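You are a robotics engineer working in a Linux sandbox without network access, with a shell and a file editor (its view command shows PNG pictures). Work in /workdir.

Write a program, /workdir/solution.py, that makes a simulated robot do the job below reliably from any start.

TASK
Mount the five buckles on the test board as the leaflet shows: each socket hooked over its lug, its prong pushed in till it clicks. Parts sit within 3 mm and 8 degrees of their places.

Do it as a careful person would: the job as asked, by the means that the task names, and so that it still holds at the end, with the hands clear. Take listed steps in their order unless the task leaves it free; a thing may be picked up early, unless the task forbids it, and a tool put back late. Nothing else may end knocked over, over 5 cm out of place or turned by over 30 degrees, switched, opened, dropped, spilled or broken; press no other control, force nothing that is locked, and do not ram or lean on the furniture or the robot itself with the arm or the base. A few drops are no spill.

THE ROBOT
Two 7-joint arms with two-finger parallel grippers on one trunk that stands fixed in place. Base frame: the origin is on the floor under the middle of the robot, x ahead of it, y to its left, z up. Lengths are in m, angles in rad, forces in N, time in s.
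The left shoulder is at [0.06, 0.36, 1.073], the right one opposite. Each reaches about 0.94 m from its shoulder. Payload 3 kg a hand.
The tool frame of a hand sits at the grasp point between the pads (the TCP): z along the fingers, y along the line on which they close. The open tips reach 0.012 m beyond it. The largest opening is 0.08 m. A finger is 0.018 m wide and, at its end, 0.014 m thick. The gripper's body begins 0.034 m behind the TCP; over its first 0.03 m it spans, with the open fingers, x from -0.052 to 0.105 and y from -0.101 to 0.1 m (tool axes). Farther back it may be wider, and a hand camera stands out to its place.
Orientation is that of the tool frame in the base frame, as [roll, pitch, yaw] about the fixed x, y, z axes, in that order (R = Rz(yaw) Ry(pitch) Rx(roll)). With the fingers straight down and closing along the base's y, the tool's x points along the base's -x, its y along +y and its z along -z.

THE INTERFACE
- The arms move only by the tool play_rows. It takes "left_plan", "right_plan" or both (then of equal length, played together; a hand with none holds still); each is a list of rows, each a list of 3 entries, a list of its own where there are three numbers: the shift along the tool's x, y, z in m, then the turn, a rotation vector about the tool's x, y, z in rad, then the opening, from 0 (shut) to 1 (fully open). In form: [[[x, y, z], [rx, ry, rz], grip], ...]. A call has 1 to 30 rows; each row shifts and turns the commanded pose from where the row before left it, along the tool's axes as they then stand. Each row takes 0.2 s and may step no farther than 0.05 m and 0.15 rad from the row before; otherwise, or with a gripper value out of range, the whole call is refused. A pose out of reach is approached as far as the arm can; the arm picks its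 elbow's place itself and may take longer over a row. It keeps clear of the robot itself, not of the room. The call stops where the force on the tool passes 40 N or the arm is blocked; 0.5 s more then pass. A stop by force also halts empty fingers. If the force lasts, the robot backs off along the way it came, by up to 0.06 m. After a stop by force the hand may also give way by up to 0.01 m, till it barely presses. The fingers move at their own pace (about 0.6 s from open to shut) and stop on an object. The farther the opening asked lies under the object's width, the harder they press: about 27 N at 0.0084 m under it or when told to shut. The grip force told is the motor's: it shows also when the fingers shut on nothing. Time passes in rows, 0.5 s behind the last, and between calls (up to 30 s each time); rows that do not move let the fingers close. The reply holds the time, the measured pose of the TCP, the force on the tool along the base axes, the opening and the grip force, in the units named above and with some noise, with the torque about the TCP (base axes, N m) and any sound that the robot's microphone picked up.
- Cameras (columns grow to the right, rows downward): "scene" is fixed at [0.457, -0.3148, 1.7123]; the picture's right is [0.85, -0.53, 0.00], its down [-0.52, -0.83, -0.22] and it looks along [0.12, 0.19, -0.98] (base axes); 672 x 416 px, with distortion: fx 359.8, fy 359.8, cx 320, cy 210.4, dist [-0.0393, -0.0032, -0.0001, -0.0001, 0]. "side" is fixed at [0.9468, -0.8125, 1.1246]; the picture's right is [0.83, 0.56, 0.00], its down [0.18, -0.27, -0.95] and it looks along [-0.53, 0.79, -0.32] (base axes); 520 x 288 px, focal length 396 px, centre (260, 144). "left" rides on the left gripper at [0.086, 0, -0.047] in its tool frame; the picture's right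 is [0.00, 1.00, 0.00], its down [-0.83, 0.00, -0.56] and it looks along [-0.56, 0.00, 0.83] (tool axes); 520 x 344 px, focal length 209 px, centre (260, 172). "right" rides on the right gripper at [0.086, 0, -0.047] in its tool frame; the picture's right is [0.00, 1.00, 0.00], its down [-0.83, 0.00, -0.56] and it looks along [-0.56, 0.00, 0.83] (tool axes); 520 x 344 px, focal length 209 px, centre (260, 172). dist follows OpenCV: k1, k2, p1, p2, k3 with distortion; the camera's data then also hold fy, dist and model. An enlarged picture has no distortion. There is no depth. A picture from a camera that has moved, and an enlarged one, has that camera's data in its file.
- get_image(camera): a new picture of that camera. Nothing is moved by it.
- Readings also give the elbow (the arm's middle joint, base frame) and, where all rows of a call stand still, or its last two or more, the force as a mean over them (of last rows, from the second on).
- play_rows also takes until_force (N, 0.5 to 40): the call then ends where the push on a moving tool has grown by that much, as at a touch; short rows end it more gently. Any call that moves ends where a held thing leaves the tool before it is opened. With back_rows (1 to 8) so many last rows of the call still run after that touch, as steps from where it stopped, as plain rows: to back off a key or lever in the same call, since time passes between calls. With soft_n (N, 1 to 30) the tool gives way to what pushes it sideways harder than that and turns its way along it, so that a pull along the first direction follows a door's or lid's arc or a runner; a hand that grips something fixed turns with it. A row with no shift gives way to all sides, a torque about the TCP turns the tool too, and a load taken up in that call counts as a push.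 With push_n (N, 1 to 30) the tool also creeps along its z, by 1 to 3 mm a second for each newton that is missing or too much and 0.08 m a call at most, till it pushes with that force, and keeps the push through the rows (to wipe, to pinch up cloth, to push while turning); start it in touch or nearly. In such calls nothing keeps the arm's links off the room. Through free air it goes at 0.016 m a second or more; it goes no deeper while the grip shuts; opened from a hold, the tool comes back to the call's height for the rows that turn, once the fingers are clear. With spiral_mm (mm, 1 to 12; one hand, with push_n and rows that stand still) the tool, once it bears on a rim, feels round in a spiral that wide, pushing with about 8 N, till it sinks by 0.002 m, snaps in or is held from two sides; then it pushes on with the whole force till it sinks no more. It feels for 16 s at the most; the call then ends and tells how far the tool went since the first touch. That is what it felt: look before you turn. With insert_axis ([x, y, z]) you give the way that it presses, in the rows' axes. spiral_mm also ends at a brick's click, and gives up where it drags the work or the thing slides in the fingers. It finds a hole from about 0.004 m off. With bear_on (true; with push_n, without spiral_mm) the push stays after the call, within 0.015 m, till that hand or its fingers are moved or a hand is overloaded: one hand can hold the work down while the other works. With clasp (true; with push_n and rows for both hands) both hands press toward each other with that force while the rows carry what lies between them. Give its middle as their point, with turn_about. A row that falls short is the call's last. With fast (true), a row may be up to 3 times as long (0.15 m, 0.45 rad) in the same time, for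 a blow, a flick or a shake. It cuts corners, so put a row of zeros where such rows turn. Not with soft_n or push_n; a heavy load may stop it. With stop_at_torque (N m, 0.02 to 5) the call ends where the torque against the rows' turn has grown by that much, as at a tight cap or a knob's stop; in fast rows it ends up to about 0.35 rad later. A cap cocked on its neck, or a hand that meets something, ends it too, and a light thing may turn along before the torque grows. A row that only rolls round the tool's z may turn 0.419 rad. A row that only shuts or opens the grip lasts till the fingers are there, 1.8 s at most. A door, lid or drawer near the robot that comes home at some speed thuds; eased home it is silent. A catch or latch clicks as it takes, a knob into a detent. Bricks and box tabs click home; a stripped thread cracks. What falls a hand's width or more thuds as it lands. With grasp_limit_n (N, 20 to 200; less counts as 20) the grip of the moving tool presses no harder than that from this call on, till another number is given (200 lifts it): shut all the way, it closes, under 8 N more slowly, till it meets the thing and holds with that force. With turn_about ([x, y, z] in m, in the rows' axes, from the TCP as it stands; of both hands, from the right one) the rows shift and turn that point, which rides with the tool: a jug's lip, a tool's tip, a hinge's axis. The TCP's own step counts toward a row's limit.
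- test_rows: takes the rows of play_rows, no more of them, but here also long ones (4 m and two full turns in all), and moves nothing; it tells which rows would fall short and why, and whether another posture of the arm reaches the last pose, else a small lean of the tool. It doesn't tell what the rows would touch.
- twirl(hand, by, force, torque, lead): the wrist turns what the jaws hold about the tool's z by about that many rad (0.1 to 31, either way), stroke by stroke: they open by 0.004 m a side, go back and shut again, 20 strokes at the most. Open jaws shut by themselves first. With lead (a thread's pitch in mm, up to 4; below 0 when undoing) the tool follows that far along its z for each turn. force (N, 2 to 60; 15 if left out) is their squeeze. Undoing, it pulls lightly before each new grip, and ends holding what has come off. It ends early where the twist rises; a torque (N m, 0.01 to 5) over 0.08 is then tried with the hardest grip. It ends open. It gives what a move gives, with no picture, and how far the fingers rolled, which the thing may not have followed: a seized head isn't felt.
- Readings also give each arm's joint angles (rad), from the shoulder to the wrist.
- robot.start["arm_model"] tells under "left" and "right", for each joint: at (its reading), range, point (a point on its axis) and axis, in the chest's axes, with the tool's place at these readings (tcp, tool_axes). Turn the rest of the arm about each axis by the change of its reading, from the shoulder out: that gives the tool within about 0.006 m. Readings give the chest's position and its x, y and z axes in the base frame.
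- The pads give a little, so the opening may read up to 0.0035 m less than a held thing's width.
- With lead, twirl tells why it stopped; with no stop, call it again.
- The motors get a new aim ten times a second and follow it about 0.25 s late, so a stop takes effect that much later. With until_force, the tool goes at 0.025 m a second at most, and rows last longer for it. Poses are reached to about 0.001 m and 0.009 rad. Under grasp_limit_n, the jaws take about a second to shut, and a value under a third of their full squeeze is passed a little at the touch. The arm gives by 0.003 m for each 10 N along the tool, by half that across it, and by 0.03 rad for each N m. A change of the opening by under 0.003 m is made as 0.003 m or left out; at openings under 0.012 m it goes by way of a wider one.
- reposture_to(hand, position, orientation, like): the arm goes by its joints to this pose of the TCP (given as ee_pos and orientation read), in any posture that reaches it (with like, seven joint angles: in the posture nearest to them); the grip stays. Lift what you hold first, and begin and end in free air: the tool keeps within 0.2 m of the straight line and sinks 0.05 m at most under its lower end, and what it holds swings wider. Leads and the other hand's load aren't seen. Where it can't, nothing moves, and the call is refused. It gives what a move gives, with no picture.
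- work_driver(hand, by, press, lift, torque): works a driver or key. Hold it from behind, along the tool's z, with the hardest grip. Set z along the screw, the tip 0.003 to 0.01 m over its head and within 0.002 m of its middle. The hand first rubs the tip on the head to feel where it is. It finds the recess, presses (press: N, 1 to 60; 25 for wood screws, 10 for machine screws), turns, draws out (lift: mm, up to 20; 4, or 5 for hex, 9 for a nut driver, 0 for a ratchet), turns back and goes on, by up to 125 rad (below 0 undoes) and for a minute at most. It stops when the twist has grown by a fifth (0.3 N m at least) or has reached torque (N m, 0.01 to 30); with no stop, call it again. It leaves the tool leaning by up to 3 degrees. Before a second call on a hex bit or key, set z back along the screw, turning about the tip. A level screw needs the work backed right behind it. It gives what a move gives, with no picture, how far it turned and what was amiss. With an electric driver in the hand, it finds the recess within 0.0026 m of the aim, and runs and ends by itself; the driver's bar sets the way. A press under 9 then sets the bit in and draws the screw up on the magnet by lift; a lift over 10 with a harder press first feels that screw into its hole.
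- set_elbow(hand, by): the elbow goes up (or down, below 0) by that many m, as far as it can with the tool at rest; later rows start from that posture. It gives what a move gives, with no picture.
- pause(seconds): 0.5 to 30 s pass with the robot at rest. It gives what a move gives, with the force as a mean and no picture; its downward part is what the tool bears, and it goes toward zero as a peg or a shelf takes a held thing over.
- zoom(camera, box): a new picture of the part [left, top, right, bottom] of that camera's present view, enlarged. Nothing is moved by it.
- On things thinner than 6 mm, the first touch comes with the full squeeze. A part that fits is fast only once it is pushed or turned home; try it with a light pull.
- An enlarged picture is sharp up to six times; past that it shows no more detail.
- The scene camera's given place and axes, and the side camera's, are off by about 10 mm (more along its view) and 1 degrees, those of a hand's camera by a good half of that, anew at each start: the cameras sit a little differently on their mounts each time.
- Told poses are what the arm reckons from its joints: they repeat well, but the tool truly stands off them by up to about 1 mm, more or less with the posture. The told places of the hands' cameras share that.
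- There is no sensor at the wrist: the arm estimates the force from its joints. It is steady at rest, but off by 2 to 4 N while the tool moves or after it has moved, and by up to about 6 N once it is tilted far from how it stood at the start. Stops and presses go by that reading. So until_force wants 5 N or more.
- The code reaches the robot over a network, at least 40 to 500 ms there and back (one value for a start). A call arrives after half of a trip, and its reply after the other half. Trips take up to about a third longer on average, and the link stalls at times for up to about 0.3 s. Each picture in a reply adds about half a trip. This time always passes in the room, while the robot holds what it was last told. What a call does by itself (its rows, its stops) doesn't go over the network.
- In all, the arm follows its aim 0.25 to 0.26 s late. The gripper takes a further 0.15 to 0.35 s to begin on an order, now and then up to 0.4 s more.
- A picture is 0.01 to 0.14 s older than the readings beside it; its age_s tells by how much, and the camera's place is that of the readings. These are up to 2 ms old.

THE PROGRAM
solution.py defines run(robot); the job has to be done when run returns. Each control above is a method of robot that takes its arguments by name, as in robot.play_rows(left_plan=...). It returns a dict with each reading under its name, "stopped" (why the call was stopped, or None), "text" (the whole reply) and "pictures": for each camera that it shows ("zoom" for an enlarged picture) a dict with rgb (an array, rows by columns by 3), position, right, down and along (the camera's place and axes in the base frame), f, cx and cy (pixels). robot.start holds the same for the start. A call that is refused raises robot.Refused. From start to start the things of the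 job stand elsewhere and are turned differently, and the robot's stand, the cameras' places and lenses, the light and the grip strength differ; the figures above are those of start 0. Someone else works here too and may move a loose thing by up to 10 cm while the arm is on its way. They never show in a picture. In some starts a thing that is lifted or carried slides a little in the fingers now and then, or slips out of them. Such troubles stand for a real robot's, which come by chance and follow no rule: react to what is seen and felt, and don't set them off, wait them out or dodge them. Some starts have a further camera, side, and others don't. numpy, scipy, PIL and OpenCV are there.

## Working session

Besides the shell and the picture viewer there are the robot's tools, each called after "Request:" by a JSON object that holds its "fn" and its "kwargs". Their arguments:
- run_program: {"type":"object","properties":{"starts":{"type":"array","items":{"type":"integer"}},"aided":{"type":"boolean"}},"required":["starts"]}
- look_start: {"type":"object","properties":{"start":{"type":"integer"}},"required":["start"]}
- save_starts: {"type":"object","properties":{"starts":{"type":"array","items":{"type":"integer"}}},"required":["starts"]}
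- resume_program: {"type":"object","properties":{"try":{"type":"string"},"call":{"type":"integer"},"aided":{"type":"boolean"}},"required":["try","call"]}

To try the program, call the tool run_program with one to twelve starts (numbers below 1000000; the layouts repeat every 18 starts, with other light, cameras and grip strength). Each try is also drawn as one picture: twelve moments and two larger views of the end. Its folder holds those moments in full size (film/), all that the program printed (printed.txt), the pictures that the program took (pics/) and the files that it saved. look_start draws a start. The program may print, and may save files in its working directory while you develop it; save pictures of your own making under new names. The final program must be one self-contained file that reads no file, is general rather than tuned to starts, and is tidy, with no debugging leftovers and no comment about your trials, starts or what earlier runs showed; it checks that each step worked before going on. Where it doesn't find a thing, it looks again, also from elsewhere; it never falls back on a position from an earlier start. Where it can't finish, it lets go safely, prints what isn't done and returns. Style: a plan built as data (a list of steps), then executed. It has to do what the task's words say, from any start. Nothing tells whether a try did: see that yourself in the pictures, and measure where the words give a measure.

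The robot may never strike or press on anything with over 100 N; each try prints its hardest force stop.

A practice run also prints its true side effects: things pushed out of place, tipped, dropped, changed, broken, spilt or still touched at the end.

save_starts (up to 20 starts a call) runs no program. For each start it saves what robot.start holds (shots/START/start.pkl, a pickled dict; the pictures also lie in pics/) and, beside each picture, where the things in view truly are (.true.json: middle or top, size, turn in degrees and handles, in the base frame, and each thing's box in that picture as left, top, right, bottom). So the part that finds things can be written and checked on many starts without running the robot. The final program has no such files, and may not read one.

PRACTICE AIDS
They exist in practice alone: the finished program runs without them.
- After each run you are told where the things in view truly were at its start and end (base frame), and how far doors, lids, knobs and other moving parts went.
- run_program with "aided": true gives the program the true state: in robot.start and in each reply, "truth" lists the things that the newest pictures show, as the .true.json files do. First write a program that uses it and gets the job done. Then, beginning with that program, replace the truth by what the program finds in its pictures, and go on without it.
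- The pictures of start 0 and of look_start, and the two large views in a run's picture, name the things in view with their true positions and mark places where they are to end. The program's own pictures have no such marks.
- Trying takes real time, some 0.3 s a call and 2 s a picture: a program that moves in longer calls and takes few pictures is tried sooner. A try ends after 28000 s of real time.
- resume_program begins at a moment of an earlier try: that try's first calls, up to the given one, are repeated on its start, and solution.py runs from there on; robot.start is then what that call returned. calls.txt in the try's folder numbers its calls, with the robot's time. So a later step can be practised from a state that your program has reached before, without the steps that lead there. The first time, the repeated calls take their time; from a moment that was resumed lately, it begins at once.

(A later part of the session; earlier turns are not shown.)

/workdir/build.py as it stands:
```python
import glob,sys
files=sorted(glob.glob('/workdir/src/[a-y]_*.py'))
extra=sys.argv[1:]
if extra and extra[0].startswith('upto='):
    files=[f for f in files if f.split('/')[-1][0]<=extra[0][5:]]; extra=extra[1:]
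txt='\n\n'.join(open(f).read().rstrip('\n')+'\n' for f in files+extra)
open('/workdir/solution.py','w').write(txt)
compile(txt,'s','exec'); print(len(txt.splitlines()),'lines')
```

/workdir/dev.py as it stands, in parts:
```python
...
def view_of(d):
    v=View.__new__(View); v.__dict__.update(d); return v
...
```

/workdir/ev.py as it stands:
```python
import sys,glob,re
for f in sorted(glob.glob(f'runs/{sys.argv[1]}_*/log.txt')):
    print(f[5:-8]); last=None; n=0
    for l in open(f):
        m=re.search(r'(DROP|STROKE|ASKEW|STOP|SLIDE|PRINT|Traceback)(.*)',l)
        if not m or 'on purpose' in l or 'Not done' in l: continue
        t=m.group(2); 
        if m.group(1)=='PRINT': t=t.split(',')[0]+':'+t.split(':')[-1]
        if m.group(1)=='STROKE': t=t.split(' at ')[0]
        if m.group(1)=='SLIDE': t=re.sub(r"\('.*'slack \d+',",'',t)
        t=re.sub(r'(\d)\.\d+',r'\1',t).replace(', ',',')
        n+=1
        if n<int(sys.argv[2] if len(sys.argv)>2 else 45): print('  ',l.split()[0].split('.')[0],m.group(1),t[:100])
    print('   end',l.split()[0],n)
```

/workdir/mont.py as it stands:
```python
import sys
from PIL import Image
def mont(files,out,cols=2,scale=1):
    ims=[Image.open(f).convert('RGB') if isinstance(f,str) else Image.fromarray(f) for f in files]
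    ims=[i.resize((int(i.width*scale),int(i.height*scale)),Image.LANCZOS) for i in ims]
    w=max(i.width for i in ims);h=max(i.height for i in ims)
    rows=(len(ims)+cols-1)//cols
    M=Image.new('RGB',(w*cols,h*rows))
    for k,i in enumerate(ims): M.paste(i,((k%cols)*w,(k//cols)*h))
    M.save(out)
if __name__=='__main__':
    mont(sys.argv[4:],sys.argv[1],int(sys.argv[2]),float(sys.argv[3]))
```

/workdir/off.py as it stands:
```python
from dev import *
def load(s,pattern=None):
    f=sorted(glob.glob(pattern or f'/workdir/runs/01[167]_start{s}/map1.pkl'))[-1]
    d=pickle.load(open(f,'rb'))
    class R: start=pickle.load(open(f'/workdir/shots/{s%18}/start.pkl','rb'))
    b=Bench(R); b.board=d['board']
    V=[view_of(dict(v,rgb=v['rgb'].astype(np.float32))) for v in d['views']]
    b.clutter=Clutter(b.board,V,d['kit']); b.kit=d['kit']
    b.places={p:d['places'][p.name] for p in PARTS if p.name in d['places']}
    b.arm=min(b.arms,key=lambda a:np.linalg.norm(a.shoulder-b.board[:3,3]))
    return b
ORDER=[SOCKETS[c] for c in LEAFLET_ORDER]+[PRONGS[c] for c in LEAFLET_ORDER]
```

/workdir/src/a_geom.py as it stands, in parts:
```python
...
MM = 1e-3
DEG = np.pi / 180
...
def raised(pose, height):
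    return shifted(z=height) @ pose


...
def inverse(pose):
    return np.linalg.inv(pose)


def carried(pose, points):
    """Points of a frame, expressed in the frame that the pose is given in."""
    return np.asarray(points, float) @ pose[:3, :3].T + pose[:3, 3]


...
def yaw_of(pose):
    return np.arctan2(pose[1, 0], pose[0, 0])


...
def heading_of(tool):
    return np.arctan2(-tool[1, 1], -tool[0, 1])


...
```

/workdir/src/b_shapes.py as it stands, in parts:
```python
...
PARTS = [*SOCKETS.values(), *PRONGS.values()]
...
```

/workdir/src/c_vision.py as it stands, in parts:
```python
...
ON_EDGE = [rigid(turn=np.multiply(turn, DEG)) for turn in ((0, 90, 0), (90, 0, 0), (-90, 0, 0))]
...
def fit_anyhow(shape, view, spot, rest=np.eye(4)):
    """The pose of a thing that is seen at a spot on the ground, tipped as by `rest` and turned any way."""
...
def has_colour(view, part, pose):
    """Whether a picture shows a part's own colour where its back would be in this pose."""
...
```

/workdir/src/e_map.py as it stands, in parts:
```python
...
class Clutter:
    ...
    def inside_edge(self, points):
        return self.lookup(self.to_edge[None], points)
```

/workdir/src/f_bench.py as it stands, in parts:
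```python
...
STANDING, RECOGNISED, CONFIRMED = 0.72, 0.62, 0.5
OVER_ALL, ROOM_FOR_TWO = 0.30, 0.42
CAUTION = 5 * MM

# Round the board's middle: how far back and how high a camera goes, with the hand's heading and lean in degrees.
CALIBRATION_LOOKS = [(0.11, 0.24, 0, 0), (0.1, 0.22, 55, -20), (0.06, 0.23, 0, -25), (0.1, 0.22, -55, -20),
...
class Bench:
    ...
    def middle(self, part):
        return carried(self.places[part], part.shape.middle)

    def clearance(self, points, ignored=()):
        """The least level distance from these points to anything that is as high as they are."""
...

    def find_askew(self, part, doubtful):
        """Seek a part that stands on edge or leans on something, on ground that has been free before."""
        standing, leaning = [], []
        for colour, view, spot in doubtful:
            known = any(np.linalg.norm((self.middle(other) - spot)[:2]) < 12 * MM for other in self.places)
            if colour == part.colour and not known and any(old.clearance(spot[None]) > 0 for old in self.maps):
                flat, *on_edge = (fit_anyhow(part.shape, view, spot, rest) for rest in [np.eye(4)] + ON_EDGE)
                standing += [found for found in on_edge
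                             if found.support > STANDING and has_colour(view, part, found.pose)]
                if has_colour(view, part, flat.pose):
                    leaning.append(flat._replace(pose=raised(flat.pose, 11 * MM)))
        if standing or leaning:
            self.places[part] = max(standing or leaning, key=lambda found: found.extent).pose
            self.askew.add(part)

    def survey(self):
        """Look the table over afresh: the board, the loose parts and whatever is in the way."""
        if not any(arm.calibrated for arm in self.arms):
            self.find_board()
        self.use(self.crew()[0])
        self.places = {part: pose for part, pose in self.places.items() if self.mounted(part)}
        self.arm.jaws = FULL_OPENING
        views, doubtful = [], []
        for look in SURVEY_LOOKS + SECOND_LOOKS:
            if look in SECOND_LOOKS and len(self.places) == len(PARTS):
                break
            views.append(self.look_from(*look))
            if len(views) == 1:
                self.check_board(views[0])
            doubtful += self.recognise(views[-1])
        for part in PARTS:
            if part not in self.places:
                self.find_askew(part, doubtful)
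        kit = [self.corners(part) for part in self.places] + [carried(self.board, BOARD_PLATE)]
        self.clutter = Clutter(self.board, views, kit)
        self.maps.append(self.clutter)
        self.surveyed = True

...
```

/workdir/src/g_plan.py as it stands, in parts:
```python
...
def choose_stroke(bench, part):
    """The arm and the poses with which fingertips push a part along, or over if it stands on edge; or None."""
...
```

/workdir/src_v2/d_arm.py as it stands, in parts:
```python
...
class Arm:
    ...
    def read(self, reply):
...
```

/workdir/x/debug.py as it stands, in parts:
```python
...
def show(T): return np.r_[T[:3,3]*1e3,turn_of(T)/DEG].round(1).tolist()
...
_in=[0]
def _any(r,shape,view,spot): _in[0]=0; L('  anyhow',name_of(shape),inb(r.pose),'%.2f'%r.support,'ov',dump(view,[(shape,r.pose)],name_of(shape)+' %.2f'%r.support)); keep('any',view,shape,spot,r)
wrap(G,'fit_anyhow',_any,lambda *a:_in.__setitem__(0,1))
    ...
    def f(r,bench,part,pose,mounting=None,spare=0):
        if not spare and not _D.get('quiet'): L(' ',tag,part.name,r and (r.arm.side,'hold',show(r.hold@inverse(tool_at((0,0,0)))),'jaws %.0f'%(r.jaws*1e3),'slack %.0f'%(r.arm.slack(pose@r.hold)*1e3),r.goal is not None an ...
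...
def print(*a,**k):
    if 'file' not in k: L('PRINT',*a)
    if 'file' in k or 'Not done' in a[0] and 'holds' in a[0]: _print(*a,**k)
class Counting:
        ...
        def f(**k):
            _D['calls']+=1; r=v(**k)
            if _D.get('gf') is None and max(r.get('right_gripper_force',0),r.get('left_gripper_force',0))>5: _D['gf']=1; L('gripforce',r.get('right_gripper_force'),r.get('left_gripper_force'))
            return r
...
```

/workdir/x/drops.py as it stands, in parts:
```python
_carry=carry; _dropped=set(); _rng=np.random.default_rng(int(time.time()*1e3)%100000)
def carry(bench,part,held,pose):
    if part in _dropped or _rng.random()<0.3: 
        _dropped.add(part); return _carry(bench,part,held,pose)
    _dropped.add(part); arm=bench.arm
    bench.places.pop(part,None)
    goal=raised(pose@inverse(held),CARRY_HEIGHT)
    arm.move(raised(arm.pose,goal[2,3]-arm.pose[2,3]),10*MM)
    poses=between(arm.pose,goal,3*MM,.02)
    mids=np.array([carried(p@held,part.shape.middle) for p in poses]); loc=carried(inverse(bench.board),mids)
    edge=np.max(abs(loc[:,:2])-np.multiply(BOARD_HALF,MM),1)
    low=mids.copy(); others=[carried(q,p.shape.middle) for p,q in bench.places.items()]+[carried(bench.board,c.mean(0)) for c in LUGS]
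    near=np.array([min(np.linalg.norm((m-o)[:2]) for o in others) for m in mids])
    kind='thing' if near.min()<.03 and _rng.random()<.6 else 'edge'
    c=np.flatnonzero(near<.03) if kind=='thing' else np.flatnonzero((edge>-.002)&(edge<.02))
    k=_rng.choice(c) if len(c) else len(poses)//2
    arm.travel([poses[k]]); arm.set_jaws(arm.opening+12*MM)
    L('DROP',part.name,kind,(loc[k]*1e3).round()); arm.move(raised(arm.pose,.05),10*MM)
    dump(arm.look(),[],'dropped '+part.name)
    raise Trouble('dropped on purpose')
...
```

Request:
{"fn": "run_program", "kwargs": {"starts": [6,14,15,16]}}

```text
start 6: the program crashed; ended at 568 s after 436 calls; force stops 0; side effects: none; picture: runs/034_start6/film.png
truly, at the start (base frame, m): buckle socket middle [0.308, -0.125, 0.726], turned -51.0 degrees; buckle socket middle [0.385, -0.164, 0.726], turned -65.0 degrees; buckle socket middle [0.491, 0.04, 0.726], turned -59.0 degrees; buckle socket middle [0.437, -0.242, 0.726], turned -67.0 degrees; buckle socket middle [0.411, 0.002, 0.727], turned -75.0 degrees; buckle prong middle [0.532, -0.343, 0.726], turned -34.0 degrees; buckle prong middle [0.51, -0.278, 0.726], turned -36.0 degrees; buckle prong middle [0.608, -0.384, 0.726], turned -34.0 degrees; buckle prong middle [0.768, -0.257, 0.726], turned -40.0 degrees; buckle prong middle [0.713, -0.34, 0.727], turned -41.0 degrees; leaflet middle [0.749, 0.05, 0.853], turned -41.0 degrees; test board middle [0.58, -0.148, 0.736], turned -45.0 degrees; bearing block middle [0.711, -0.499, 0.743], turned -39.0 degrees; bearing block middle [0.757, -0.453, 0.743], turned -31.0 degrees; tumbler barrel middle [0.838, -0.414, 0.769], turned 135.0 degrees; bearing block middle [0.753, -0.541, 0.743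], turned -54.0 degrees
truly, at the end (base frame, m): buckle socket middle [0.52, -0.028, 0.742], turned -45.0 degrees; buckle socket middle [0.556, -0.065, 0.742], turned 135.0 degrees; buckle socket middle [0.595, -0.107, 0.742], turned -45.0 degrees; buckle socket middle [0.638, -0.153, 0.742], turned -45.0 degrees; buckle socket middle [0.687, -0.206, 0.743], turned -45.0 degrees; buckle prong middle [0.532, -0.343, 0.726], turned -34.0 degrees; buckle prong middle [0.51, -0.278, 0.726], turned -36.0 degrees; buckle prong middle [0.587, -0.294, 0.735], turned -25.0 degrees; buckle prong middle [0.768, -0.257, 0.726], turned -40.0 degrees; buckle prong middle [0.713, -0.34, 0.727], turned -41.0 degrees; door lever middle [0.538, 0.483, 1.021], turned to -0.0 degrees (shut 0.0, open 40.0); door middle [0.334, 0.687, 0.999], turned to 0.0 degrees (shut 0.0, open 100.0); test board middle [0.58, -0.148, 0.736], turned -45.0 degrees; leaflet middle [0.749, 0.05, 0.853], turned -41.0 degrees
truly, parts that move: door lever turns from 0 (shut) to 40 (open) degrees: -0 at the start, -0 to -0 on the way, -0 at the end; door turns from 0 (shut) to 100 (open) degrees: 0 at the start, 0 to 0 on the way, 0 at the end
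Traceback (most recent call last):
  File "solution.py", line 1748, in run
    try: _run(Counting(robot))
         ~~~~^^^^^^^^^^^^^^^^^
  File "solution.py", line 1647, in run
    if not attempt(bench, f"{step.part.name}, {step.task}", perform, step):
           ~~~~~~~^^^^^^^^^^^^^^^^^^^^^^^^^^^^^^^^^^^^^^^^^^^^^^^^^^^^^^^^
  File "solution.py", line 1625, in attempt
    action(bench, *arguments)
    ~~~~~~^^^^^^^^^^^^^^^^^^^
  File "solution.py", line 1617, in perform
    bench.survey()
    ~~~~~~~~~~~~^^
  File "solution.py", line 1673, in g
    t=time.time(); r=f(*a,**k); _D['dt']=time.time()-t
                     ~^^^^^^^^
  File "solution.py", line 1166, in survey
    self.find_askew(part, doubtful)
    ~~~~~~~~~~~~~~~^^^^^^^^^^^^^^^^
  File "solution.py", line 1673, in g
    t=time.time(); r=f(*a,**k); _D['dt']=time.time()-t
                     ~^^^^^^^^
  File "solution.py", line 1140, in find_askew
    flat, *on_edge = (fit_anyhow(part.shape, view, spot, rest) for rest in [np.eye(4)] + ON_EDGE)
    ^^^^^^^^^^^^^^
  File "solution.py", line 1140, in <genexpr>
    flat, *on_edge = (fit_anyhow(part.shape, view, spot, rest) for rest in [np.eye(4)] + ON_EDGE)
                      ~~~~~~~~~~^^^^^^^^^^^^^^^^^^^^^^^^^^^^^^
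  File "solution.py", line 1674, in g
    if after: after(r,*a,**k)
              ~~~~~^^^^^^^^^^
TypeError: _any() takes 4 positional arguments but 5 were given

start 14: the program crashed; ended at 162 s after 112 calls; force stops 0; side effects: none; picture: runs/034_start14/film.png
truly, at the start (base frame, m): buckle socket middle [0.421, -0.1, 0.726], turned -28.0 degrees; buckle socket middle [0.505, -0.173, 0.726], turned -48.0 degrees; buckle socket middle [0.563, 0.076, 0.726], turned -20.0 degrees; buckle socket middle [0.489, -0.241, 0.726], turned -47.0 degrees; buckle socket middle [0.456, -0.017, 0.727], turned -52.0 degrees; buckle prong middle [0.618, -0.331, 0.726], turned -70.0 degrees; buckle prong middle [0.547, -0.283, 0.726], turned -13.0 degrees; buckle prong middle [0.707, -0.396, 0.726], turned -45.0 degrees; buckle prong middle [0.87, -0.267, 0.726], turned -35.0 degrees; buckle prong middle [0.814, -0.336, 0.727], turned -37.0 degrees; test board middle [0.651, -0.148, 0.736], turned -45.0 degrees; door lever middle [0.609, 0.483, 1.021], turned to -0.0 degrees (shut 0.0, open 40.0); bearing block middle [0.781, -0.499, 0.743], turned -39.0 degrees; leaflet middle [0.902, -0.046, 0.853], turned -41.0 degrees; bearing block middle [0.827, -0.453, 0.743], turned -31.0 degrees
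truly, at the end (base frame, m): buckle socket middle [0.421, -0.1, 0.726], turned -28.0 degrees; buckle socket middle [0.505, -0.173, 0.726], turned -48.0 degrees; buckle socket middle [0.603, 0.031, 0.735], turned -31.0 degrees; buckle socket middle [0.489, -0.241, 0.726], turned -47.0 degrees; buckle socket middle [0.456, -0.017, 0.727], turned -52.0 degrees; buckle prong middle [0.618, -0.331, 0.726], turned -70.0 degrees; buckle prong middle [0.547, -0.283, 0.726], turned -13.0 degrees; buckle prong middle [0.707, -0.396, 0.726], turned -45.0 degrees; buckle prong middle [0.87, -0.267, 0.726], turned -35.0 degrees; buckle prong middle [0.814, -0.336, 0.727], turned -37.0 degrees; door lever middle [0.609, 0.483, 1.021], turned to -0.0 degrees (shut 0.0, open 40.0); door middle [0.404, 0.687, 0.999], turned to 0.0 degrees (shut 0.0, open 100.0); test board middle [0.651, -0.148, 0.736], turned -45.0 degrees
truly, parts that move: door lever turns from 0 (shut) to 40 (open) degrees: -0 at the start, -0 to -0 on the way, -0 at the end; door turns from 0 (shut) to 100 (open) degrees: 0 at the start, 0 to 0 on the way, 0 at the end
Traceback (most recent call last):
  File "solution.py", line 1748, in run
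    try: _run(Counting(robot))
         ~~~~^^^^^^^^^^^^^^^^^
  File "solution.py", line 1647, in run
    if not attempt(bench, f"{step.part.name}, {step.task}", perform, step):
           ~~~~~~~^^^^^^^^^^^^^^^^^^^^^^^^^^^^^^^^^^^^^^^^^^^^^^^^^^^^^^^^
  File "solution.py", line 1625, in attempt
    action(bench, *arguments)
    ~~~~~~^^^^^^^^^^^^^^^^^^^
  File "solution.py", line 1617, in perform
    bench.survey()
    ~~~~~~~~~~~~^^
  File "solution.py", line 1673, in g
    t=time.time(); r=f(*a,**k); _D['dt']=time.time()-t
                     ~^^^^^^^^
  File "solution.py", line 1166, in survey
    self.find_askew(part, doubtful)
    ~~~~~~~~~~~~~~~^^^^^^^^^^^^^^^^
  File "solution.py", line 1673, in g
    t=time.time(); r=f(*a,**k); _D['dt']=time.time()-t
                     ~^^^^^^^^
  File "solution.py", line 1140, in find_askew
    flat, *on_edge = (fit_anyhow(part.shape, view, spot, rest) for rest in [np.eye(4)] + ON_EDGE)
    ^^^^^^^^^^^^^^
  File "solution.py", line 1140, in <genexpr>
    flat, *on_edge = (fit_anyhow(part.shape, view, spot, rest) for rest in [np.eye(4)] + ON_EDGE)
                      ~~~~~~~~~~^^^^^^^^^^^^^^^^^^^^^^^^^^^^^^
  File "solution.py", line 1674, in g
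    if after: after(r,*a,**k)
              ~~~~~^^^^^^^^^^
TypeError: _any() takes 4 positional arguments but 5 were given

start 15: the program crashed; ended at 719 s after 550 calls; force stops 0; side effects: none; picture: runs/034_start15/film.png
truly, at the start (base frame, m): buckle socket middle [0.337, -0.036, 0.726], turned 1.0 degrees; buckle socket middle [0.423, -0.092, 0.726], turned -60.0 degrees; buckle socket middle [0.468, 0.111, 0.726], turned -54.0 degrees; buckle socket middle [0.447, -0.191, 0.726], turned -57.0 degrees; buckle socket middle [0.38, 0.057, 0.727], turned -42.0 degrees; buckle prong middle [0.59, -0.29, 0.726], turned -35.0 degrees; buckle prong middle [0.522, -0.235, 0.726], turned -18.0 degrees; buckle prong middle [0.658, -0.339, 0.726], turned -24.0 degrees; buckle prong middle [0.788, -0.166, 0.726], turned -45.0 degrees; buckle prong middle [0.724, -0.285, 0.727], turned -86.0 degrees; test board middle [0.58, -0.078, 0.736], turned -45.0 degrees; light switch rocker middle [0.766, 0.271, 1.193], turned to 7.0 degrees (shut -7.0, open 7.0); leaflet middle [0.799, 0.042, 0.853], turned -45.0 degrees; door lever middle [0.538, 0.554, 1.021], turned to -0.0 degrees (shut 0.0, open 40.0); bearing block middle [0.711, -0.428, 0.743], turned -39.0 degrees; bearing block middle [0.757, -0.382, 0.743], turned -31.0 degrees
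truly, at the end (base frame, m): buckle socket middle [0.52, 0.044, 0.742], turned -45.0 degrees; buckle socket middle [0.556, 0.006, 0.742], turned -46.0 degrees; buckle socket middle [0.595, -0.036, 0.742], turned -45.0 degrees; buckle socket middle [0.639, -0.083, 0.742], turned -45.0 degrees; buckle socket middle [0.687, -0.135, 0.743], turned -45.0 degrees; buckle prong middle [0.578, -0.211, 0.734], turned 156.0 degrees; buckle prong middle [0.542, -0.007, 0.742], turned 134.0 degrees; buckle prong middle [0.582, -0.049, 0.742], turned -45.0 degrees; buckle prong middle [0.788, -0.166, 0.726], turned -45.0 degrees; buckle prong middle [0.724, -0.285, 0.727], turned -86.0 degrees; door lever middle [0.538, 0.554, 1.021], turned to -0.0 degrees (shut 0.0, open 40.0); test board middle [0.58, -0.078, 0.736], turned -45.0 degrees; light switch rocker middle [0.766, 0.271, 1.193], turned to 7.0 degrees (shut -7.0, open 7.0); door middle [0.334, 0.758, 0.999], turned to 0.0 degrees (shut 0.0, open 100.0); leaflet middle [0.799, 0.042, 0.853], turned -45.0 degrees
truly, parts that move: light switch rocker turns from -7 (shut) to 7 (open) degrees: 7 at the start, 7 to 7 on the way, 7 at the end; door lever turns from 0 (shut) to 40 (open) degrees: -0 at the start, -0 to -0 on the way, -0 at the end; door turns from 0 (shut) to 100 (open) degrees: 0 at the start, 0 to 0 on the way, 0 at the end
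Traceback (most recent call last):
  File "solution.py", line 1748, in run
    try: _run(Counting(robot))
         ~~~~^^^^^^^^^^^^^^^^^
  File "solution.py", line 1647, in run
    if not attempt(bench, f"{step.part.name}, {step.task}", perform, step):
           ~~~~~~~^^^^^^^^^^^^^^^^^^^^^^^^^^^^^^^^^^^^^^^^^^^^^^^^^^^^^^^^
  File "solution.py", line 1625, in attempt
    action(bench, *arguments)
    ~~~~~~^^^^^^^^^^^^^^^^^^^
  File "solution.py", line 1617, in perform
    bench.survey()
    ~~~~~~~~~~~~^^
  File "solution.py", line 1673, in g
    t=time.time(); r=f(*a,**k); _D['dt']=time.time()-t
                     ~^^^^^^^^
  File "solution.py", line 1166, in survey
    self.find_askew(part, doubtful)
    ~~~~~~~~~~~~~~~^^^^^^^^^^^^^^^^
  File "solution.py", line 1673, in g
    t=time.time(); r=f(*a,**k); _D['dt']=time.time()-t
                     ~^^^^^^^^
  File "solution.py", line 1140, in find_askew
    flat, *on_edge = (fit_anyhow(part.shape, view, spot, rest) for rest in [np.eye(4)] + ON_EDGE)
    ^^^^^^^^^^^^^^
  File "solution.py", line 1140, in <genexpr>
    flat, *on_edge = (fit_anyhow(part.shape, view, spot, rest) for rest in [np.eye(4)] + ON_EDGE)
                      ~~~~~~~~~~^^^^^^^^^^^^^^^^^^^^^^^^^^^^^^
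  File "solution.py", line 1674, in g
    if after: after(r,*a,**k)
              ~~~~~^^^^^^^^^^
TypeError: _any() takes 4 positional arguments but 5 were given

start 16: the program crashed; ended at 460 s after 322 calls; force stops 0; side effects: none; picture: runs/034_start16/film.png
truly, at the start (base frame, m): buckle socket middle [0.286, -0.022, 0.726], turned -47.0 degrees; buckle socket middle [0.336, -0.079, 0.726], turned -53.0 degrees; buckle socket middle [0.447, 0.083, 0.726], turned -41.0 degrees; buckle socket middle [0.445, -0.151, 0.726], turned -58.0 degrees; buckle socket middle [0.381, 0.05, 0.727], turned -28.0 degrees; buckle prong middle [0.556, -0.265, 0.726], turned -71.0 degrees; buckle prong middle [0.516, -0.22, 0.726], turned -49.0 degrees; buckle prong middle [0.617, -0.35, 0.726], turned -38.0 degrees; buckle prong middle [0.822, -0.159, 0.726], turned -75.0 degrees; buckle prong middle [0.74, -0.271, 0.727], turned -84.0 degrees; leaflet middle [0.722, 0.117, 0.853], turned -49.0 degrees; door lever middle [0.538, 0.554, 1.021], turned to -0.0 degrees (shut 0.0, open 40.0); test board middle [0.58, -0.078, 0.736], turned -45.0 degrees; bearing block middle [0.711, -0.428, 0.743], turned -39.0 degrees; bearing block middle [0.757, -0.382, 0.743], turned -31.0 degrees
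truly, at the end (base frame, m): buckle socket middle [0.52, 0.044, 0.742], turned -45.0 degrees; buckle socket middle [0.556, 0.006, 0.742], turned -45.0 degrees; buckle socket middle [0.595, -0.037, 0.742], turned -44.0 degrees; buckle socket middle [0.445, -0.151, 0.726], turned -58.0 degrees; buckle socket middle [0.683, -0.131, 0.751], turned -44.0 degrees; buckle prong middle [0.556, -0.265, 0.726], turned -71.0 degrees; buckle prong middle [0.516, -0.22, 0.726], turned -49.0 degrees; buckle prong middle [0.617, -0.35, 0.726], turned -38.0 degrees; buckle prong middle [0.822, -0.159, 0.726], turned -75.0 degrees; buckle prong middle [0.74, -0.271, 0.727], turned -84.0 degrees; door lever middle [0.538, 0.554, 1.021], turned to -0.0 degrees (shut 0.0, open 40.0); test board middle [0.58, -0.078, 0.736], turned -45.0 degrees; leaflet middle [0.722, 0.117, 0.853], turned -49.0 degrees; door middle [0.334, 0.758, 0.999], turned to 0.0 degrees (shut 0.0, open 100.0)
truly, parts that move: door lever turns from 0 (shut) to 40 (open) degrees: -0 at the start, -0 to -0 on the way, -0 at the end; door turns from 0 (shut) to 100 (open) degrees: 0 at the start, 0 to 0 on the way, 0 at the end
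Traceback (most recent call last):
  File "solution.py", line 1748, in run
    try: _run(Counting(robot))
         ~~~~^^^^^^^^^^^^^^^^^
  File "solution.py", line 1647, in run
    if not attempt(bench, f"{step.part.name}, {step.task}", perform, step):
           ~~~~~~~^^^^^^^^^^^^^^^^^^^^^^^^^^^^^^^^^^^^^^^^^^^^^^^^^^^^^^^^
  File "solution.py", line 1625, in attempt
    action(bench, *arguments)
    ~~~~~~^^^^^^^^^^^^^^^^^^^
  File "solution.py", line 1617, in perform
    bench.survey()
    ~~~~~~~~~~~~^^
  File "solution.py", line 1673, in g
    t=time.time(); r=f(*a,**k); _D['dt']=time.time()-t
                     ~^^^^^^^^
  File "solution.py", line 1166, in survey
    self.find_askew(part, doubtful)
    ~~~~~~~~~~~~~~~^^^^^^^^^^^^^^^^
  File "solution.py", line 1673, in g
    t=time.time(); r=f(*a,**k); _D['dt']=time.time()-t
                     ~^^^^^^^^
  File "solution.py", line 1140, in find_askew
    flat, *on_edge = (fit_anyhow(part.shape, view, spot, rest) for rest in [np.eye(4)] + ON_EDGE)
    ^^^^^^^^^^^^^^
  File "solution.py", line 1140, in <genexpr>
    flat, *on_edge = (fit_anyhow(part.shape, view, spot, rest) for rest in [np.eye(4)] + ON_EDGE)
                      ~~~~~~~~~~^^^^^^^^^^^^^^^^^^^^^^^^^^^^^^
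  File "solution.py", line 1674, in g
    if after: after(r,*a,**k)
              ~~~~~^^^^^^^^^^
TypeError: _any() takes 4 positional arguments but 5 were given
```

```bash
cd /workdir && sed -i 's/def _any(r,shape,view,spot):/def _any(r,shape,view,spot,rest=None):/' x/debug.py && python3 - <<'EOF'
s=open('/workdir/x/drops.py').read()
s=s.replace("_dropped=set()","TRIES=20; _dropped=Counter()")
s=s.replace('''    if part in _dropped or _rng.random()<0.3: 
        _dropped.add(part); return _carry(bench,part,held,pose)
    _dropped.add(part); arm=bench.arm''','''    if _dropped[part]>=2 or _rng.random()<0.2: 
        _dropped[part]=9; return _carry(bench,part,held,pose)
    _dropped[part]+=1; arm=bench.arm''')
s=s.replace("k=_rng.choice(c) if len(c) else len(poses)//2","k=_rng.choice(c) if len(c) and _rng.random()<.75 else _rng.integers(len(poses))")
open('/workdir/x/drops.py','w').write(s)
EOF
cat > t17.py <<'EOF'
from off import *
from mont import mont
P={p.name:p for p in PARTS}
for run,name,mp,lo,hi in (('033_start6','green socket',2,17,38),('033_start6','blue socket',40,1150,1160),('032_start6','black prong',8,160,185),('034_start16','black socket',0,0,999),('034_start14','green socket',1,19,999)):
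    s=int(run.split('start')[1]); maps=sorted(glob.glob(f'runs/{run}/map*.pkl'),key=lambda f:int(f.split('map')[1][:-4]))
    b=load(s,maps[mp-1]); b.maps=[load(s,maps[0]).clutter]; p=P[name]; b.places.pop(p,None)
    K=pickle.load(open(f'runs/{run}/fits.pkl','rb'))
    D=[(p.colour,view_of(dict(d,rgb=d['rgb'].astype(np.float32))),spot) for tag,d,nm,spot,pose,sup,n in K if tag=='any' and nm==name and lo<=n<=hi and sup<.62]
    t=time.time(); b.find_askew(p,D); print(run,name,len(D),p in b.places and show(inverse(b.board)@b.places[p]),'%.0fs'%(time.time()-t))
    if p in b.places:
        for k in range(3):
            t=time.time(); r=choose_stroke(b,p); b.strokes[p]+=1
            print('   ',r and [show(inverse(b.board)@x)[:3] for x in r[1:]],r and round((heading_of(r[1])-yaw_of(b.board))/DEG),'%.1fs'%(time.time()-t))
b=load(14,'runs/033_start14/map8.pkl')
for n in ('green prong','red prong'):
    p=P[n]; print(n,show(inverse(b.board)@b.places[p]))
    for k in range(3):
        t=time.time(); r=choose_stroke(b,p); b.strokes[p]+=1
        print('   ',r and [show(inverse(b.board)@x)[:3] for x in r[1:]],'%.1fs'%(time.time()-t))
EOF
python3 t17.py
```

```text
033_start6 green socket 8 [-56.77  14.04  16.5   -4.16  89.93   4.16] 11s
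    [array([-15.14,  55.67,  41.  ]), array([-59.26,  30.  ,  41.  ])] 120 0.0s
    [array([-10.77,  45.21,  41.  ]), array([-60.03,  31.84,  41.  ])] 105 0.0s
    [array([-9.25, 33.98, 41.  ]), array([-60.29,  33.81,  41.  ])] 90 0.0s
033_start6 blue socket 5 [ -77.05 -151.86    4.     69.12   69.38  -69.12] 5s
    None None 0.0s
    None None 0.0s
    None None 0.0s
032_start6 black prong 25 [177.5  -32.78  -5.     0.     0.    17.07] 18s
    [array([120.35, -27.47,  15.5 ]), array([187.06, -27.28,  15.5 ])] -90 0.0s
    [array([122.28, -41.82,  15.5 ]), array([186.67, -24.37,  15.5 ])] -75 0.1s
    [array([122.28, -41.82,  15.5 ]), array([186.67, -24.37,  15.5 ])] -75 0.1s
034_start16 black socket 24 [ -19.56 -249.61    8.     52.81   78.31  -52.81] 19s
    None None 0.0s
    None None 0.0s
    None None 0.0s
034_start14 green socket 10 [-156.45   76.26   -5.     -0.     -0.     14.55] 11s
    [array([-172.58,   53.05,   15.5 ]), array([-159.33,  102.34,   15.5 ])] -15 0.1s
    [array([-150.1 ,   53.03,   15.5 ]), array([-163.27,  102.35,   15.5 ])] 105 0.0s
    [array([-123.72,   73.24,   15.5 ]), array([-167.91,   98.8 ,   15.5 ])] 15 0.1s
green prong [  94.85 -130.05  -16.      0.     -0.   -167.97]
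    [array([ 140.43, -143.2 ,    0.5 ]), array([  86.61, -128.6 ,    0.5 ])] 0.0s
    [array([ 142.07, -131.02,    0.5 ]), array([  86.31, -130.86,    0.5 ])] 0.0s
    [array([  54.21, -154.28,    0.5 ]), array([ 102.58, -126.55,    0.5 ])] 0.0s
red prong [ 107.73 -156.94  -16.     -0.      0.    -14.39]
    [array([  65.49, -159.13,    0.5 ]), array([ 114.23, -159.28,    0.5 ])] 0.0s
    [array([  65.49, -159.13,    0.5 ]), array([ 114.23, -159.28,    0.5 ])] 0.0s
    [array([  66.87, -169.91,    0.5 ]), array([ 113.99, -157.44,    0.5 ])] 0.0s
```

```bash
cd /workdir && python3 - <<'EOF'
def sub(f,a,b):
    s=open(f).read(); assert s.count(a)==1,(f,a,s.count(a)); open(f,'w').write(s.replace(a,b))
s=open('src/f_bench.py').read()
a=s.index('    def find_askew'); b=s.index('    def survey')
s=s[:a]+'''    def is_new(self, spot):
        """Whether a spot lies on the table, on ground that has been free before and holds no known part."""
        return (any(old.clearance(spot[None]) > 0 and old.inside_edge(spot[None]) > 0 for old in self.maps)
                and all(np.linalg.norm((self.middle(part) - spot)[:2]) > 12 * MM for part in self.places))

    def find_askew(self, part, doubtful):
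        """Seek a part that stands on edge or leans on something, where most pictures agree on it."""
        fits = []
        for colour, view, spot in doubtful:
            if colour == part.colour and self.is_new(spot):
                flat, *on_edge = (fit_anyhow(part.shape, view, spot, rest) for rest in [np.eye(4)] + ON_EDGE)
                fits += [found for found in on_edge if found.support > STANDING and has_colour(view, part, found.pose)]
                if has_colour(view, part, flat.pose):
                    fits.append(flat._replace(pose=raised(flat.pose, LEANING_RISE)))
        if fits:
            middles = np.array([carried(found.pose, part.shape.middle) for found in fits])
            extents = np.array([found.extent for found in fits])
            backing = (np.linalg.norm(middles - middles[:, None], axis=-1) < 8 * MM) @ extents ** 2
            self.places[part] = fits[np.argmax(backing * extents)].pose
            self.askew.add(part)

'''+s[b:]
s=s.replace("CAUTION = 5 * MM\n","CAUTION = 5 * MM\nLEANING_RISE = 11 * MM\n")
open('src/f_bench.py','w').write(s)
sub('t17.py',"    if p in b.places:\n","    if p in b.places:\n        b.clutter=b.maps[0]\n")
EOF
python3 t17.py | head -20; python3 build.py x/debug.py x/drops.py
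```

```text
033_start6 green socket 8 [-56.77  14.04  16.5   -4.16  89.93   4.16] 11s
    [array([-15.14,  55.67,  41.  ]), array([-59.26,  30.  ,  41.  ])] 120 0.0s
    [array([-10.77,  45.21,  41.  ]), array([-60.03,  31.84,  41.  ])] 105 0.0s
    [array([-9.25, 33.98, 41.  ]), array([-60.29,  33.81,  41.  ])] 90 0.0s
033_start6 blue socket 5 [ -77.05 -151.86    4.     69.12   69.38  -69.12] 6s
    [array([ -31.55, -199.05,   32.  ]), array([ -59.85, -150.4 ,   32.  ])] 30 0.0s
    [array([ -42.98, -203.83,   32.  ]), array([ -57.72, -149.51,   32.  ])] 15 0.0s
    [array([ -55.26, -205.48,   32.  ]), array([ -55.44, -149.2 ,   32.  ])] 0 0.0s
032_start6 black prong 25 [177.5  -32.78  -5.     0.     0.    17.07] 14s
    [array([120.35, -27.47,  15.5 ]), array([187.06, -27.28,  15.5 ])] -90 0.0s
    [array([122.28, -41.82,  15.5 ]), array([186.67, -24.37,  15.5 ])] -75 0.1s
    [array([122.28, -41.82,  15.5 ]), array([186.67, -24.37,  15.5 ])] -75 0.1s
034_start16 black socket 24 [111.87  16.17  11.     0.    -0.    10.84] 14s
    [array([107.28,  92.06,  31.5 ]), array([107.31,  29.73,  31.5 ])] 0 0.0s
    [array([93.8 , 90.28, 31.5 ]), array([109.96,  30.08,  31.5 ])] 15 0.1s
    [array([81.24, 85.07, 31.5 ]), array([112.43,  31.1 ,  31.5 ])] 30 0.1s
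034_start14 green socket 10 [-156.45   76.26   -5.     -0.     -0.     14.55] 12s
    [array([-172.58,   53.05,   15.5 ]), array([-159.33,  102.34,   15.5 ])] -15 0.1s
    [array([-150.1 ,   53.03,   15.5 ]), array([-163.27,  102.35,   15.5 ])] 105 0.0s
    [array([-123.72,   73.24,   15.5 ]), array([-167.91,   98.8 ,   15.5 ])] 15 0.1s
1782 lines
```

Request:
{"fn": "run_program", "kwargs": {"starts": [6,14,15,16]}}

```text
start 6: the program ran to its end; ended at 3558 s after 2895 calls; force stops 0; side effects: none; picture: runs/035_start6/film.png
truly, at the start (base frame, m): buckle socket middle [0.308, -0.125, 0.726], turned -51.0 degrees; buckle socket middle [0.385, -0.164, 0.726], turned -65.0 degrees; buckle socket middle [0.491, 0.04, 0.726], turned -59.0 degrees; buckle socket middle [0.437, -0.242, 0.726], turned -67.0 degrees; buckle socket middle [0.411, 0.002, 0.727], turned -75.0 degrees; buckle prong middle [0.532, -0.343, 0.726], turned -34.0 degrees; buckle prong middle [0.51, -0.278, 0.726], turned -36.0 degrees; buckle prong middle [0.608, -0.384, 0.726], turned -34.0 degrees; buckle prong middle [0.768, -0.257, 0.726], turned -40.0 degrees; buckle prong middle [0.713, -0.34, 0.727], turned -41.0 degrees; leaflet middle [0.749, 0.05, 0.853], turned -41.0 degrees; test board middle [0.58, -0.148, 0.736], turned -45.0 degrees; bearing block middle [0.711, -0.499, 0.743], turned -39.0 degrees; bearing block middle [0.757, -0.453, 0.743], turned -31.0 degrees; tumbler barrel middle [0.838, -0.414, 0.769], turned 135.0 degrees; bearing block middle [0.753, -0.541, 0.743], turned -54.0 degrees
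truly, at the end (base frame, m): buckle socket middle [0.519, -0.027, 0.742], turned -46.0 degrees; buckle socket middle [0.556, -0.065, 0.742], turned -45.0 degrees; buckle socket middle [0.595, -0.107, 0.742], turned 135.0 degrees; buckle socket middle [0.638, -0.154, 0.742], turned -45.0 degrees; buckle socket middle [0.686, -0.205, 0.743], turned -46.0 degrees; buckle prong middle [0.506, -0.04, 0.742], turned -46.0 degrees; buckle prong middle [0.543, -0.078, 0.742], turned 135.0 degrees; buckle prong middle [0.582, -0.121, 0.742], turned -45.0 degrees; buckle prong middle [0.678, -0.245, 0.756], turned -43.0 degrees; buckle prong middle [0.673, -0.218, 0.743], turned -46.0 degrees; door lever middle [0.538, 0.483, 1.021], turned to -0.0 degrees (shut 0.0, open 40.0); door middle [0.334, 0.687, 0.999], turned to 0.0 degrees (shut 0.0, open 100.0)
truly, parts that move: door lever turns from 0 (shut) to 40 (open) degrees: -0 at the start, -0 to -0 on the way, -0 at the end; door turns from 0 (shut) to 100 (open) degrees: 0 at the start, 0 to 0 on the way, 0 at the end
Not done: blue prong, see that its buckle still holds.

start 14: the program did not end by itself; ended at 3492 s after 2222 calls; force stops 1, the hardest at 40 N; side effects: none; picture: runs/035_start14/film.png
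truly, at the start (base frame, m): buckle socket middle [0.421, -0.1, 0.726], turned -28.0 degrees; buckle socket middle [0.505, -0.173, 0.726], turned -48.0 degrees; buckle socket middle [0.563, 0.076, 0.726], turned -20.0 degrees; buckle socket middle [0.489, -0.241, 0.726], turned -47.0 degrees; buckle socket middle [0.456, -0.017, 0.727], turned -52.0 degrees; buckle prong middle [0.618, -0.331, 0.726], turned -70.0 degrees; buckle prong middle [0.547, -0.283, 0.726], turned -13.0 degrees; buckle prong middle [0.707, -0.396, 0.726], turned -45.0 degrees; buckle prong middle [0.87, -0.267, 0.726], turned -35.0 degrees; buckle prong middle [0.814, -0.336, 0.727], turned -37.0 degrees; test board middle [0.651, -0.148, 0.736], turned -45.0 degrees; door lever middle [0.609, 0.483, 1.021], turned to -0.0 degrees (shut 0.0, open 40.0); bearing block middle [0.781, -0.499, 0.743], turned -39.0 degrees; leaflet middle [0.902, -0.046, 0.853], turned -41.0 degrees; bearing block middle [0.827, -0.453, 0.743], turned -31.0 degrees
truly, at the end (base frame, m): buckle socket middle [0.414, -0.158, 0.731], turned 38.0 degrees; buckle socket middle [0.627, -0.065, 0.742], turned -45.0 degrees; buckle socket middle [0.666, -0.107, 0.742], turned -45.0 degrees; buckle socket middle [0.71, -0.154, 0.742], turned 135.0 degrees; buckle socket middle [0.758, -0.206, 0.743], turned -45.0 degrees; buckle prong middle [0.585, -0.298, 0.726], turned -65.0 degrees; buckle prong middle [0.576, -0.203, 0.735], turned 129.0 degrees; buckle prong middle [0.653, -0.12, 0.742], turned -45.0 degrees; buckle prong middle [0.87, -0.267, 0.726], turned -35.0 degrees; buckle prong middle [0.814, -0.336, 0.727], turned -37.0 degrees; door lever middle [0.609, 0.483, 1.021], turned to -0.0 degrees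 (shut 0.0, open 40.0); door middle [0.404, 0.687, 0.999], turned to 0.0 degrees (shut 0.0, open 100.0); test board middle [0.651, -0.148, 0.736], turned -45.0 degrees
truly, parts that move: door lever turns from 0 (shut) to 40 (open) degrees: -0 at the start, -0 to -0 on the way, -0 at the end; door turns from 0 (shut) to 100 (open) degrees: 0 at the start, 0 to 0 on the way, 0 at the end

start 15: the program ran to its end; ended at 1361 s after 1009 calls; force stops 0; side effects: none; picture: runs/035_start15/film.png
truly, at the start (base frame, m): buckle socket middle [0.337, -0.036, 0.726], turned 1.0 degrees; buckle socket middle [0.423, -0.092, 0.726], turned -60.0 degrees; buckle socket middle [0.468, 0.111, 0.726], turned -54.0 degrees; buckle socket middle [0.447, -0.191, 0.726], turned -57.0 degrees; buckle socket middle [0.38, 0.057, 0.727], turned -42.0 degrees; buckle prong middle [0.59, -0.29, 0.726], turned -35.0 degrees; buckle prong middle [0.522, -0.235, 0.726], turned -18.0 degrees; buckle prong middle [0.658, -0.339, 0.726], turned -24.0 degrees; buckle prong middle [0.788, -0.166, 0.726], turned -45.0 degrees; buckle prong middle [0.724, -0.285, 0.727], turned -86.0 degrees; test board middle [0.58, -0.078, 0.736], turned -45.0 degrees; light switch rocker middle [0.766, 0.271, 1.193], turned to 7.0 degrees (shut -7.0, open 7.0); leaflet middle [0.799, 0.042, 0.853], turned -45.0 degrees; door lever middle [0.538, 0.554, 1.021], turned to -0.0 degrees (shut 0.0, open 40.0); bearing block middle [0.711, -0.428, 0.743], turned -39.0 degrees; bearing block middle [0.757, -0.382, 0.743], turned -31.0 degrees
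truly, at the end (base frame, m): buckle socket middle [0.52, 0.043, 0.742], turned -45.0 degrees; buckle socket middle [0.556, 0.005, 0.742], turned -45.0 degrees; buckle socket middle [0.595, -0.036, 0.742], turned -45.0 degrees; buckle socket middle [0.638, -0.083, 0.742], turned -44.0 degrees; buckle socket middle [0.687, -0.134, 0.743], turned -45.0 degrees; buckle prong middle [0.507, 0.03, 0.742], turned 135.0 degrees; buckle prong middle [0.542, -0.008, 0.742], turned 135.0 degrees; buckle prong middle [0.582, -0.05, 0.742], turned -45.0 degrees; buckle prong middle [0.625, -0.096, 0.742], turned -44.0 degrees; buckle prong middle [0.674, -0.148, 0.743], turned 135.0 degrees; door lever middle [0.538, 0.554, 1.021], turned to -0.0 degrees (shut 0.0, open 40.0); light switch rocker middle [0.766, 0.271, 1.193], turned to 7.0 degrees (shut -7.0, open 7.0); door middle [0.334, 0.758, 0.999], turned to 0.0 degrees (shut 0.0, open 100.0)
truly, parts that move: light switch rocker turns from -7 (shut) to 7 (open) degrees: 7 at the start, 7 to 7 on the way, 7 at the end; door lever turns from 0 (shut) to 40 (open) degrees: -0 at the start, -0 to -0 on the way, -0 at the end; door turns from 0 (shut) to 100 (open) degrees: 0 at the start, 0 to 0 on the way, 0 at the end

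start 16: the program ran to its end; ended at 6502 s after 5231 calls; force stops 1, the hardest at 40 N; side effects: none; picture: runs/035_start16/film.png
truly, at the start (base frame, m): buckle socket middle [0.286, -0.022, 0.726], turned -47.0 degrees; buckle socket middle [0.336, -0.079, 0.726], turned -53.0 degrees; buckle socket middle [0.447, 0.083, 0.726], turned -41.0 degrees; buckle socket middle [0.445, -0.151, 0.726], turned -58.0 degrees; buckle socket middle [0.381, 0.05, 0.727], turned -28.0 degrees; buckle prong middle [0.556, -0.265, 0.726], turned -71.0 degrees; buckle prong middle [0.516, -0.22, 0.726], turned -49.0 degrees; buckle prong middle [0.617, -0.35, 0.726], turned -38.0 degrees; buckle prong middle [0.822, -0.159, 0.726], turned -75.0 degrees; buckle prong middle [0.74, -0.271, 0.727], turned -84.0 degrees; leaflet middle [0.722, 0.117, 0.853], turned -49.0 degrees; door lever middle [0.538, 0.554, 1.021], turned to -0.0 degrees (shut 0.0, open 40.0); test board middle [0.58, -0.078, 0.736], turned -45.0 degrees; bearing block middle [0.711, -0.428, 0.743], turned -39.0 degrees; bearing block middle [0.757, -0.382, 0.743], turned -31.0 degrees
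truly, at the end (base frame, m): buckle socket middle [0.402, 0.132, 0.726], turned -166.0 degrees; buckle socket middle [0.556, 0.006, 0.742], turned -45.0 degrees; buckle socket middle [0.595, -0.036, 0.742], turned -45.0 degrees; buckle socket middle [0.638, -0.083, 0.742], turned 135.0 degrees; buckle socket middle [0.687, -0.135, 0.743], turned -45.0 degrees; buckle prong middle [0.556, -0.265, 0.726], turned -71.0 degrees; buckle prong middle [0.515, -0.136, 0.736], turned -44.0 degrees; buckle prong middle [0.582, -0.049, 0.742], turned -45.0 degrees; buckle prong middle [0.681, -0.142, 0.756], turned -58.0 degrees; buckle prong middle [0.674, -0.148, 0.743], turned -45.0 degrees; door lever middle [0.538, 0.554, 1.021], turned to -0.0 degrees (shut 0.0, open 40.0); door middle [0.334, 0.758, 0.999], turned to 0.0 degrees (shut 0.0, open 100.0)
truly, parts that move: door lever turns from 0 (shut) to 40 (open) degrees: -0 at the start, -0 to -0 on the way, -0 at the end; door turns from 0 (shut) to 100 (open) degrees: 0 at the start, 0 to 0 on the way, 0 at the end
Not done: red prong, see that its buckle still holds.
Not done: yellow prong, see that its buckle still holds.
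Not done: blue prong, see that its buckle still holds.
```

```bash
cd /workdir; tail -5 runs/035_start14/log.txt | cut -c1-200; tail -3 runs/035_start14/calls.txt | cut -c1-250; tail -5 runs/035_start14/printed.txt; python3 ev.py 035_start14 200 2>/dev/null; sed -i "s#f'runs/{sys.argv\[1\]}_\*/log.txt'#f'runs/{sys.argv[1]}*/log.txt'#" ev.py; python3 ev.py 035_start14 70
```

```text
3479.9 #2221   ASKEW red socket [-165.8, -190.2, -4.5, -0.2, 90.0, 0.2]
3479.9 #2221 survey missing []
3479.9 #2221 STEP ('yellow prong', 'get it to lie flat', 3)
3479.9 #2221   STROKE yellow prong None at [-14.7, -90.7, -16.0, 0.0, 0.0, -5.2]
3479.9 #2221 PRINT yellow prong, get it to lie flat: there is no room to brush it
2220 3480.1 s get_image
2221 3480.6 s zoom
2222 3491.7 s pause
035_start14
   92 DROP  green socket edge [-151.   77.   38.]
   162 ASKEW  green socket [-148,82,-5,0,-0,-4]
   162 STROKE  green socket ([-116,70,15],[-152,106,15])
   253 DROP  green socket thing [-94.  77.  38.]
   316 STROKE  green socket ([-57,102,0],[-108,102,0])
   453 DROP  red socket edge [-159.  -31.   37.]
   493 SLIDE  red socket None 0s
   493 PRINT  red socket: the red socket cannot be got at
   531 STROKE  red socket ([-198,-4,0],[-187,-47,0])
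   587 SLIDE  red socket  [23,-6,0,0,0,0]) 0s
   625 DROP  red socket edge [-164.  -61.   37.]
   691 ASKEW  red socket [-158,-59,-4,-100,42,100]
   691 STROKE  red socket ([-183,-30,15],[-172,-72,15])
   782 ASKEW  red socket [-156,-89,-4,-79,62,79]
   782 STROKE  red socket ([-199,-60,15],[-169,-91,15])
   871 ASKEW  red socket [-144,-96,-4,-100,42,100]
   871 STROKE  red socket ([-126,-122,15],[-164,-100,15])
   964 ASKEW  red socket [-163,-82,-4,-110,29,110]
   964 STROKE  red socket ([-194,-60,15],[-172,-98,15])
   1052 ASKEW  red socket [-151,-109,-4,-90,52,90]
   1052 STROKE  red socket ([-186,-80,15],[-165,-117,15])
   1141 ASKEW  red socket [-141,-127,-4,-90,52,90]
   1141 STROKE  red socket ([-176,-98,15],[-154,-136,15])
   1229 ASKEW  red socket [-130,-145,-4,-90,52,90]
   1229 STROKE  red socket ([-147,-186,15],[-147,-142,15])
   1315 ASKEW  red socket [-128,-133,-4,-69,69,69]
   1315 STROKE  red socket ([-125,-95,15],[-147,-133,15])
   1407 ASKEW  red socket [-145,-157,-4,-46,81,46]
   1407 STROKE  red socket ([-124,-125,15],[-162,-147,15])
   1493 ASKEW  red socket [-172,-168,-4,-23,87,23]
   1493 STROKE  red socket ([-143,-133,15],[-181,-155,15])
   1581 ASKEW  red socket [-189,-179,-4,-23,87,23]
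   1581 STROKE  red socket ([-225,-181,15],[-187,-160,15])
   1668 ASKEW  red socket [-171,-168,-4,-23,87,23]
   1668 STROKE  red socket ([-201,-179,15],[-170,-148,15])
   1752 ASKEW  red socket [-153,-153,-4,-35,84,35]
   1752 STROKE  red socket ([-127,-119,15],[-165,-140,15])
   1841 ASKEW  red socket [-175,-165,-4,-23,87,23]
   1841 STROKE  red socket ([-146,-129,15],[-184,-151,15])
   1929 ASKEW  red socket [-193,-175,-4,-23,87,23]
   1929 STROKE  red socket ([-159,-159,15],[-202,-159,15])
   2016 ASKEW  red socket [-223,-172,-4,0,90,-0]
   2016 STROKE  red socket ([-250,-137,15],[-212,-159,15])
   2099 ASKEW  red socket [-214,-180,-4,23,87,-23]
   2099 STROKE  red socket ([-237,-159,15],[-195,-171,15])
   2187 ASKEW  red socket [-190,-189,-4,11,89,-11]
   2187 STROKE  red socket ([-218,-174,15],[-175,-174,15])
   2271 ASKEW  red socket [-165,-190,-4,-0,90,0]
   2297 DROP  black socket edge [-157.  -26.   39.]
   2359 ASKEW  red socket [-165,-190,-4,-0,90,0]
   2389 STOP  stopped in row 4 (right hand): the held thing left the tool; the commanded pose is now the measured
   2399 PRINT  black socket: the black socket has slipped out of the jaws
   2460 ASKEW  red socket [-165,-190,-4,-0,90,0]
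   2487 DROP  blue socket edge [ -21. -114.   38.]
   2549 ASKEW  red socket [-165,-190,-4,-0,90,0]
   2574 DROP  blue socket thing [-12. -92.  38.]
   2636 ASKEW  red socket [-165,-190,-4,-0,90,0]
   2636 STROKE  blue socket ([0,-200,0],[-39,-160,0])
   2718 ASKEW  red socket [-166,-190,-4,-0,90,0]
   2782 DROP  green prong edge [ 92. -78.  38.]
   2844 ASKEW  red socket [-165,-190,-4,-0,90,0]
   2844 SLIDE  green prong None 0s
   2844 PRINT  green prong: the green prong cannot be got at
   2911 ASKEW  red socket [-165,-190,-4,-0,90,0]
   2911 STROKE  green prong ([139,-146,0],[85,-132,0])
   2993 ASKEW  red socket [-166,-190,-4,-0,90,0]
   3024 DROP  green prong edge [ 17. -86.  38.]
   3086 ASKEW  red socket [-166,-190,-4,-0,90,0]
   3086 SLIDE  green prong  [11,-3,-0,0,0,-0]) 0s
   end 3479.9 81
```

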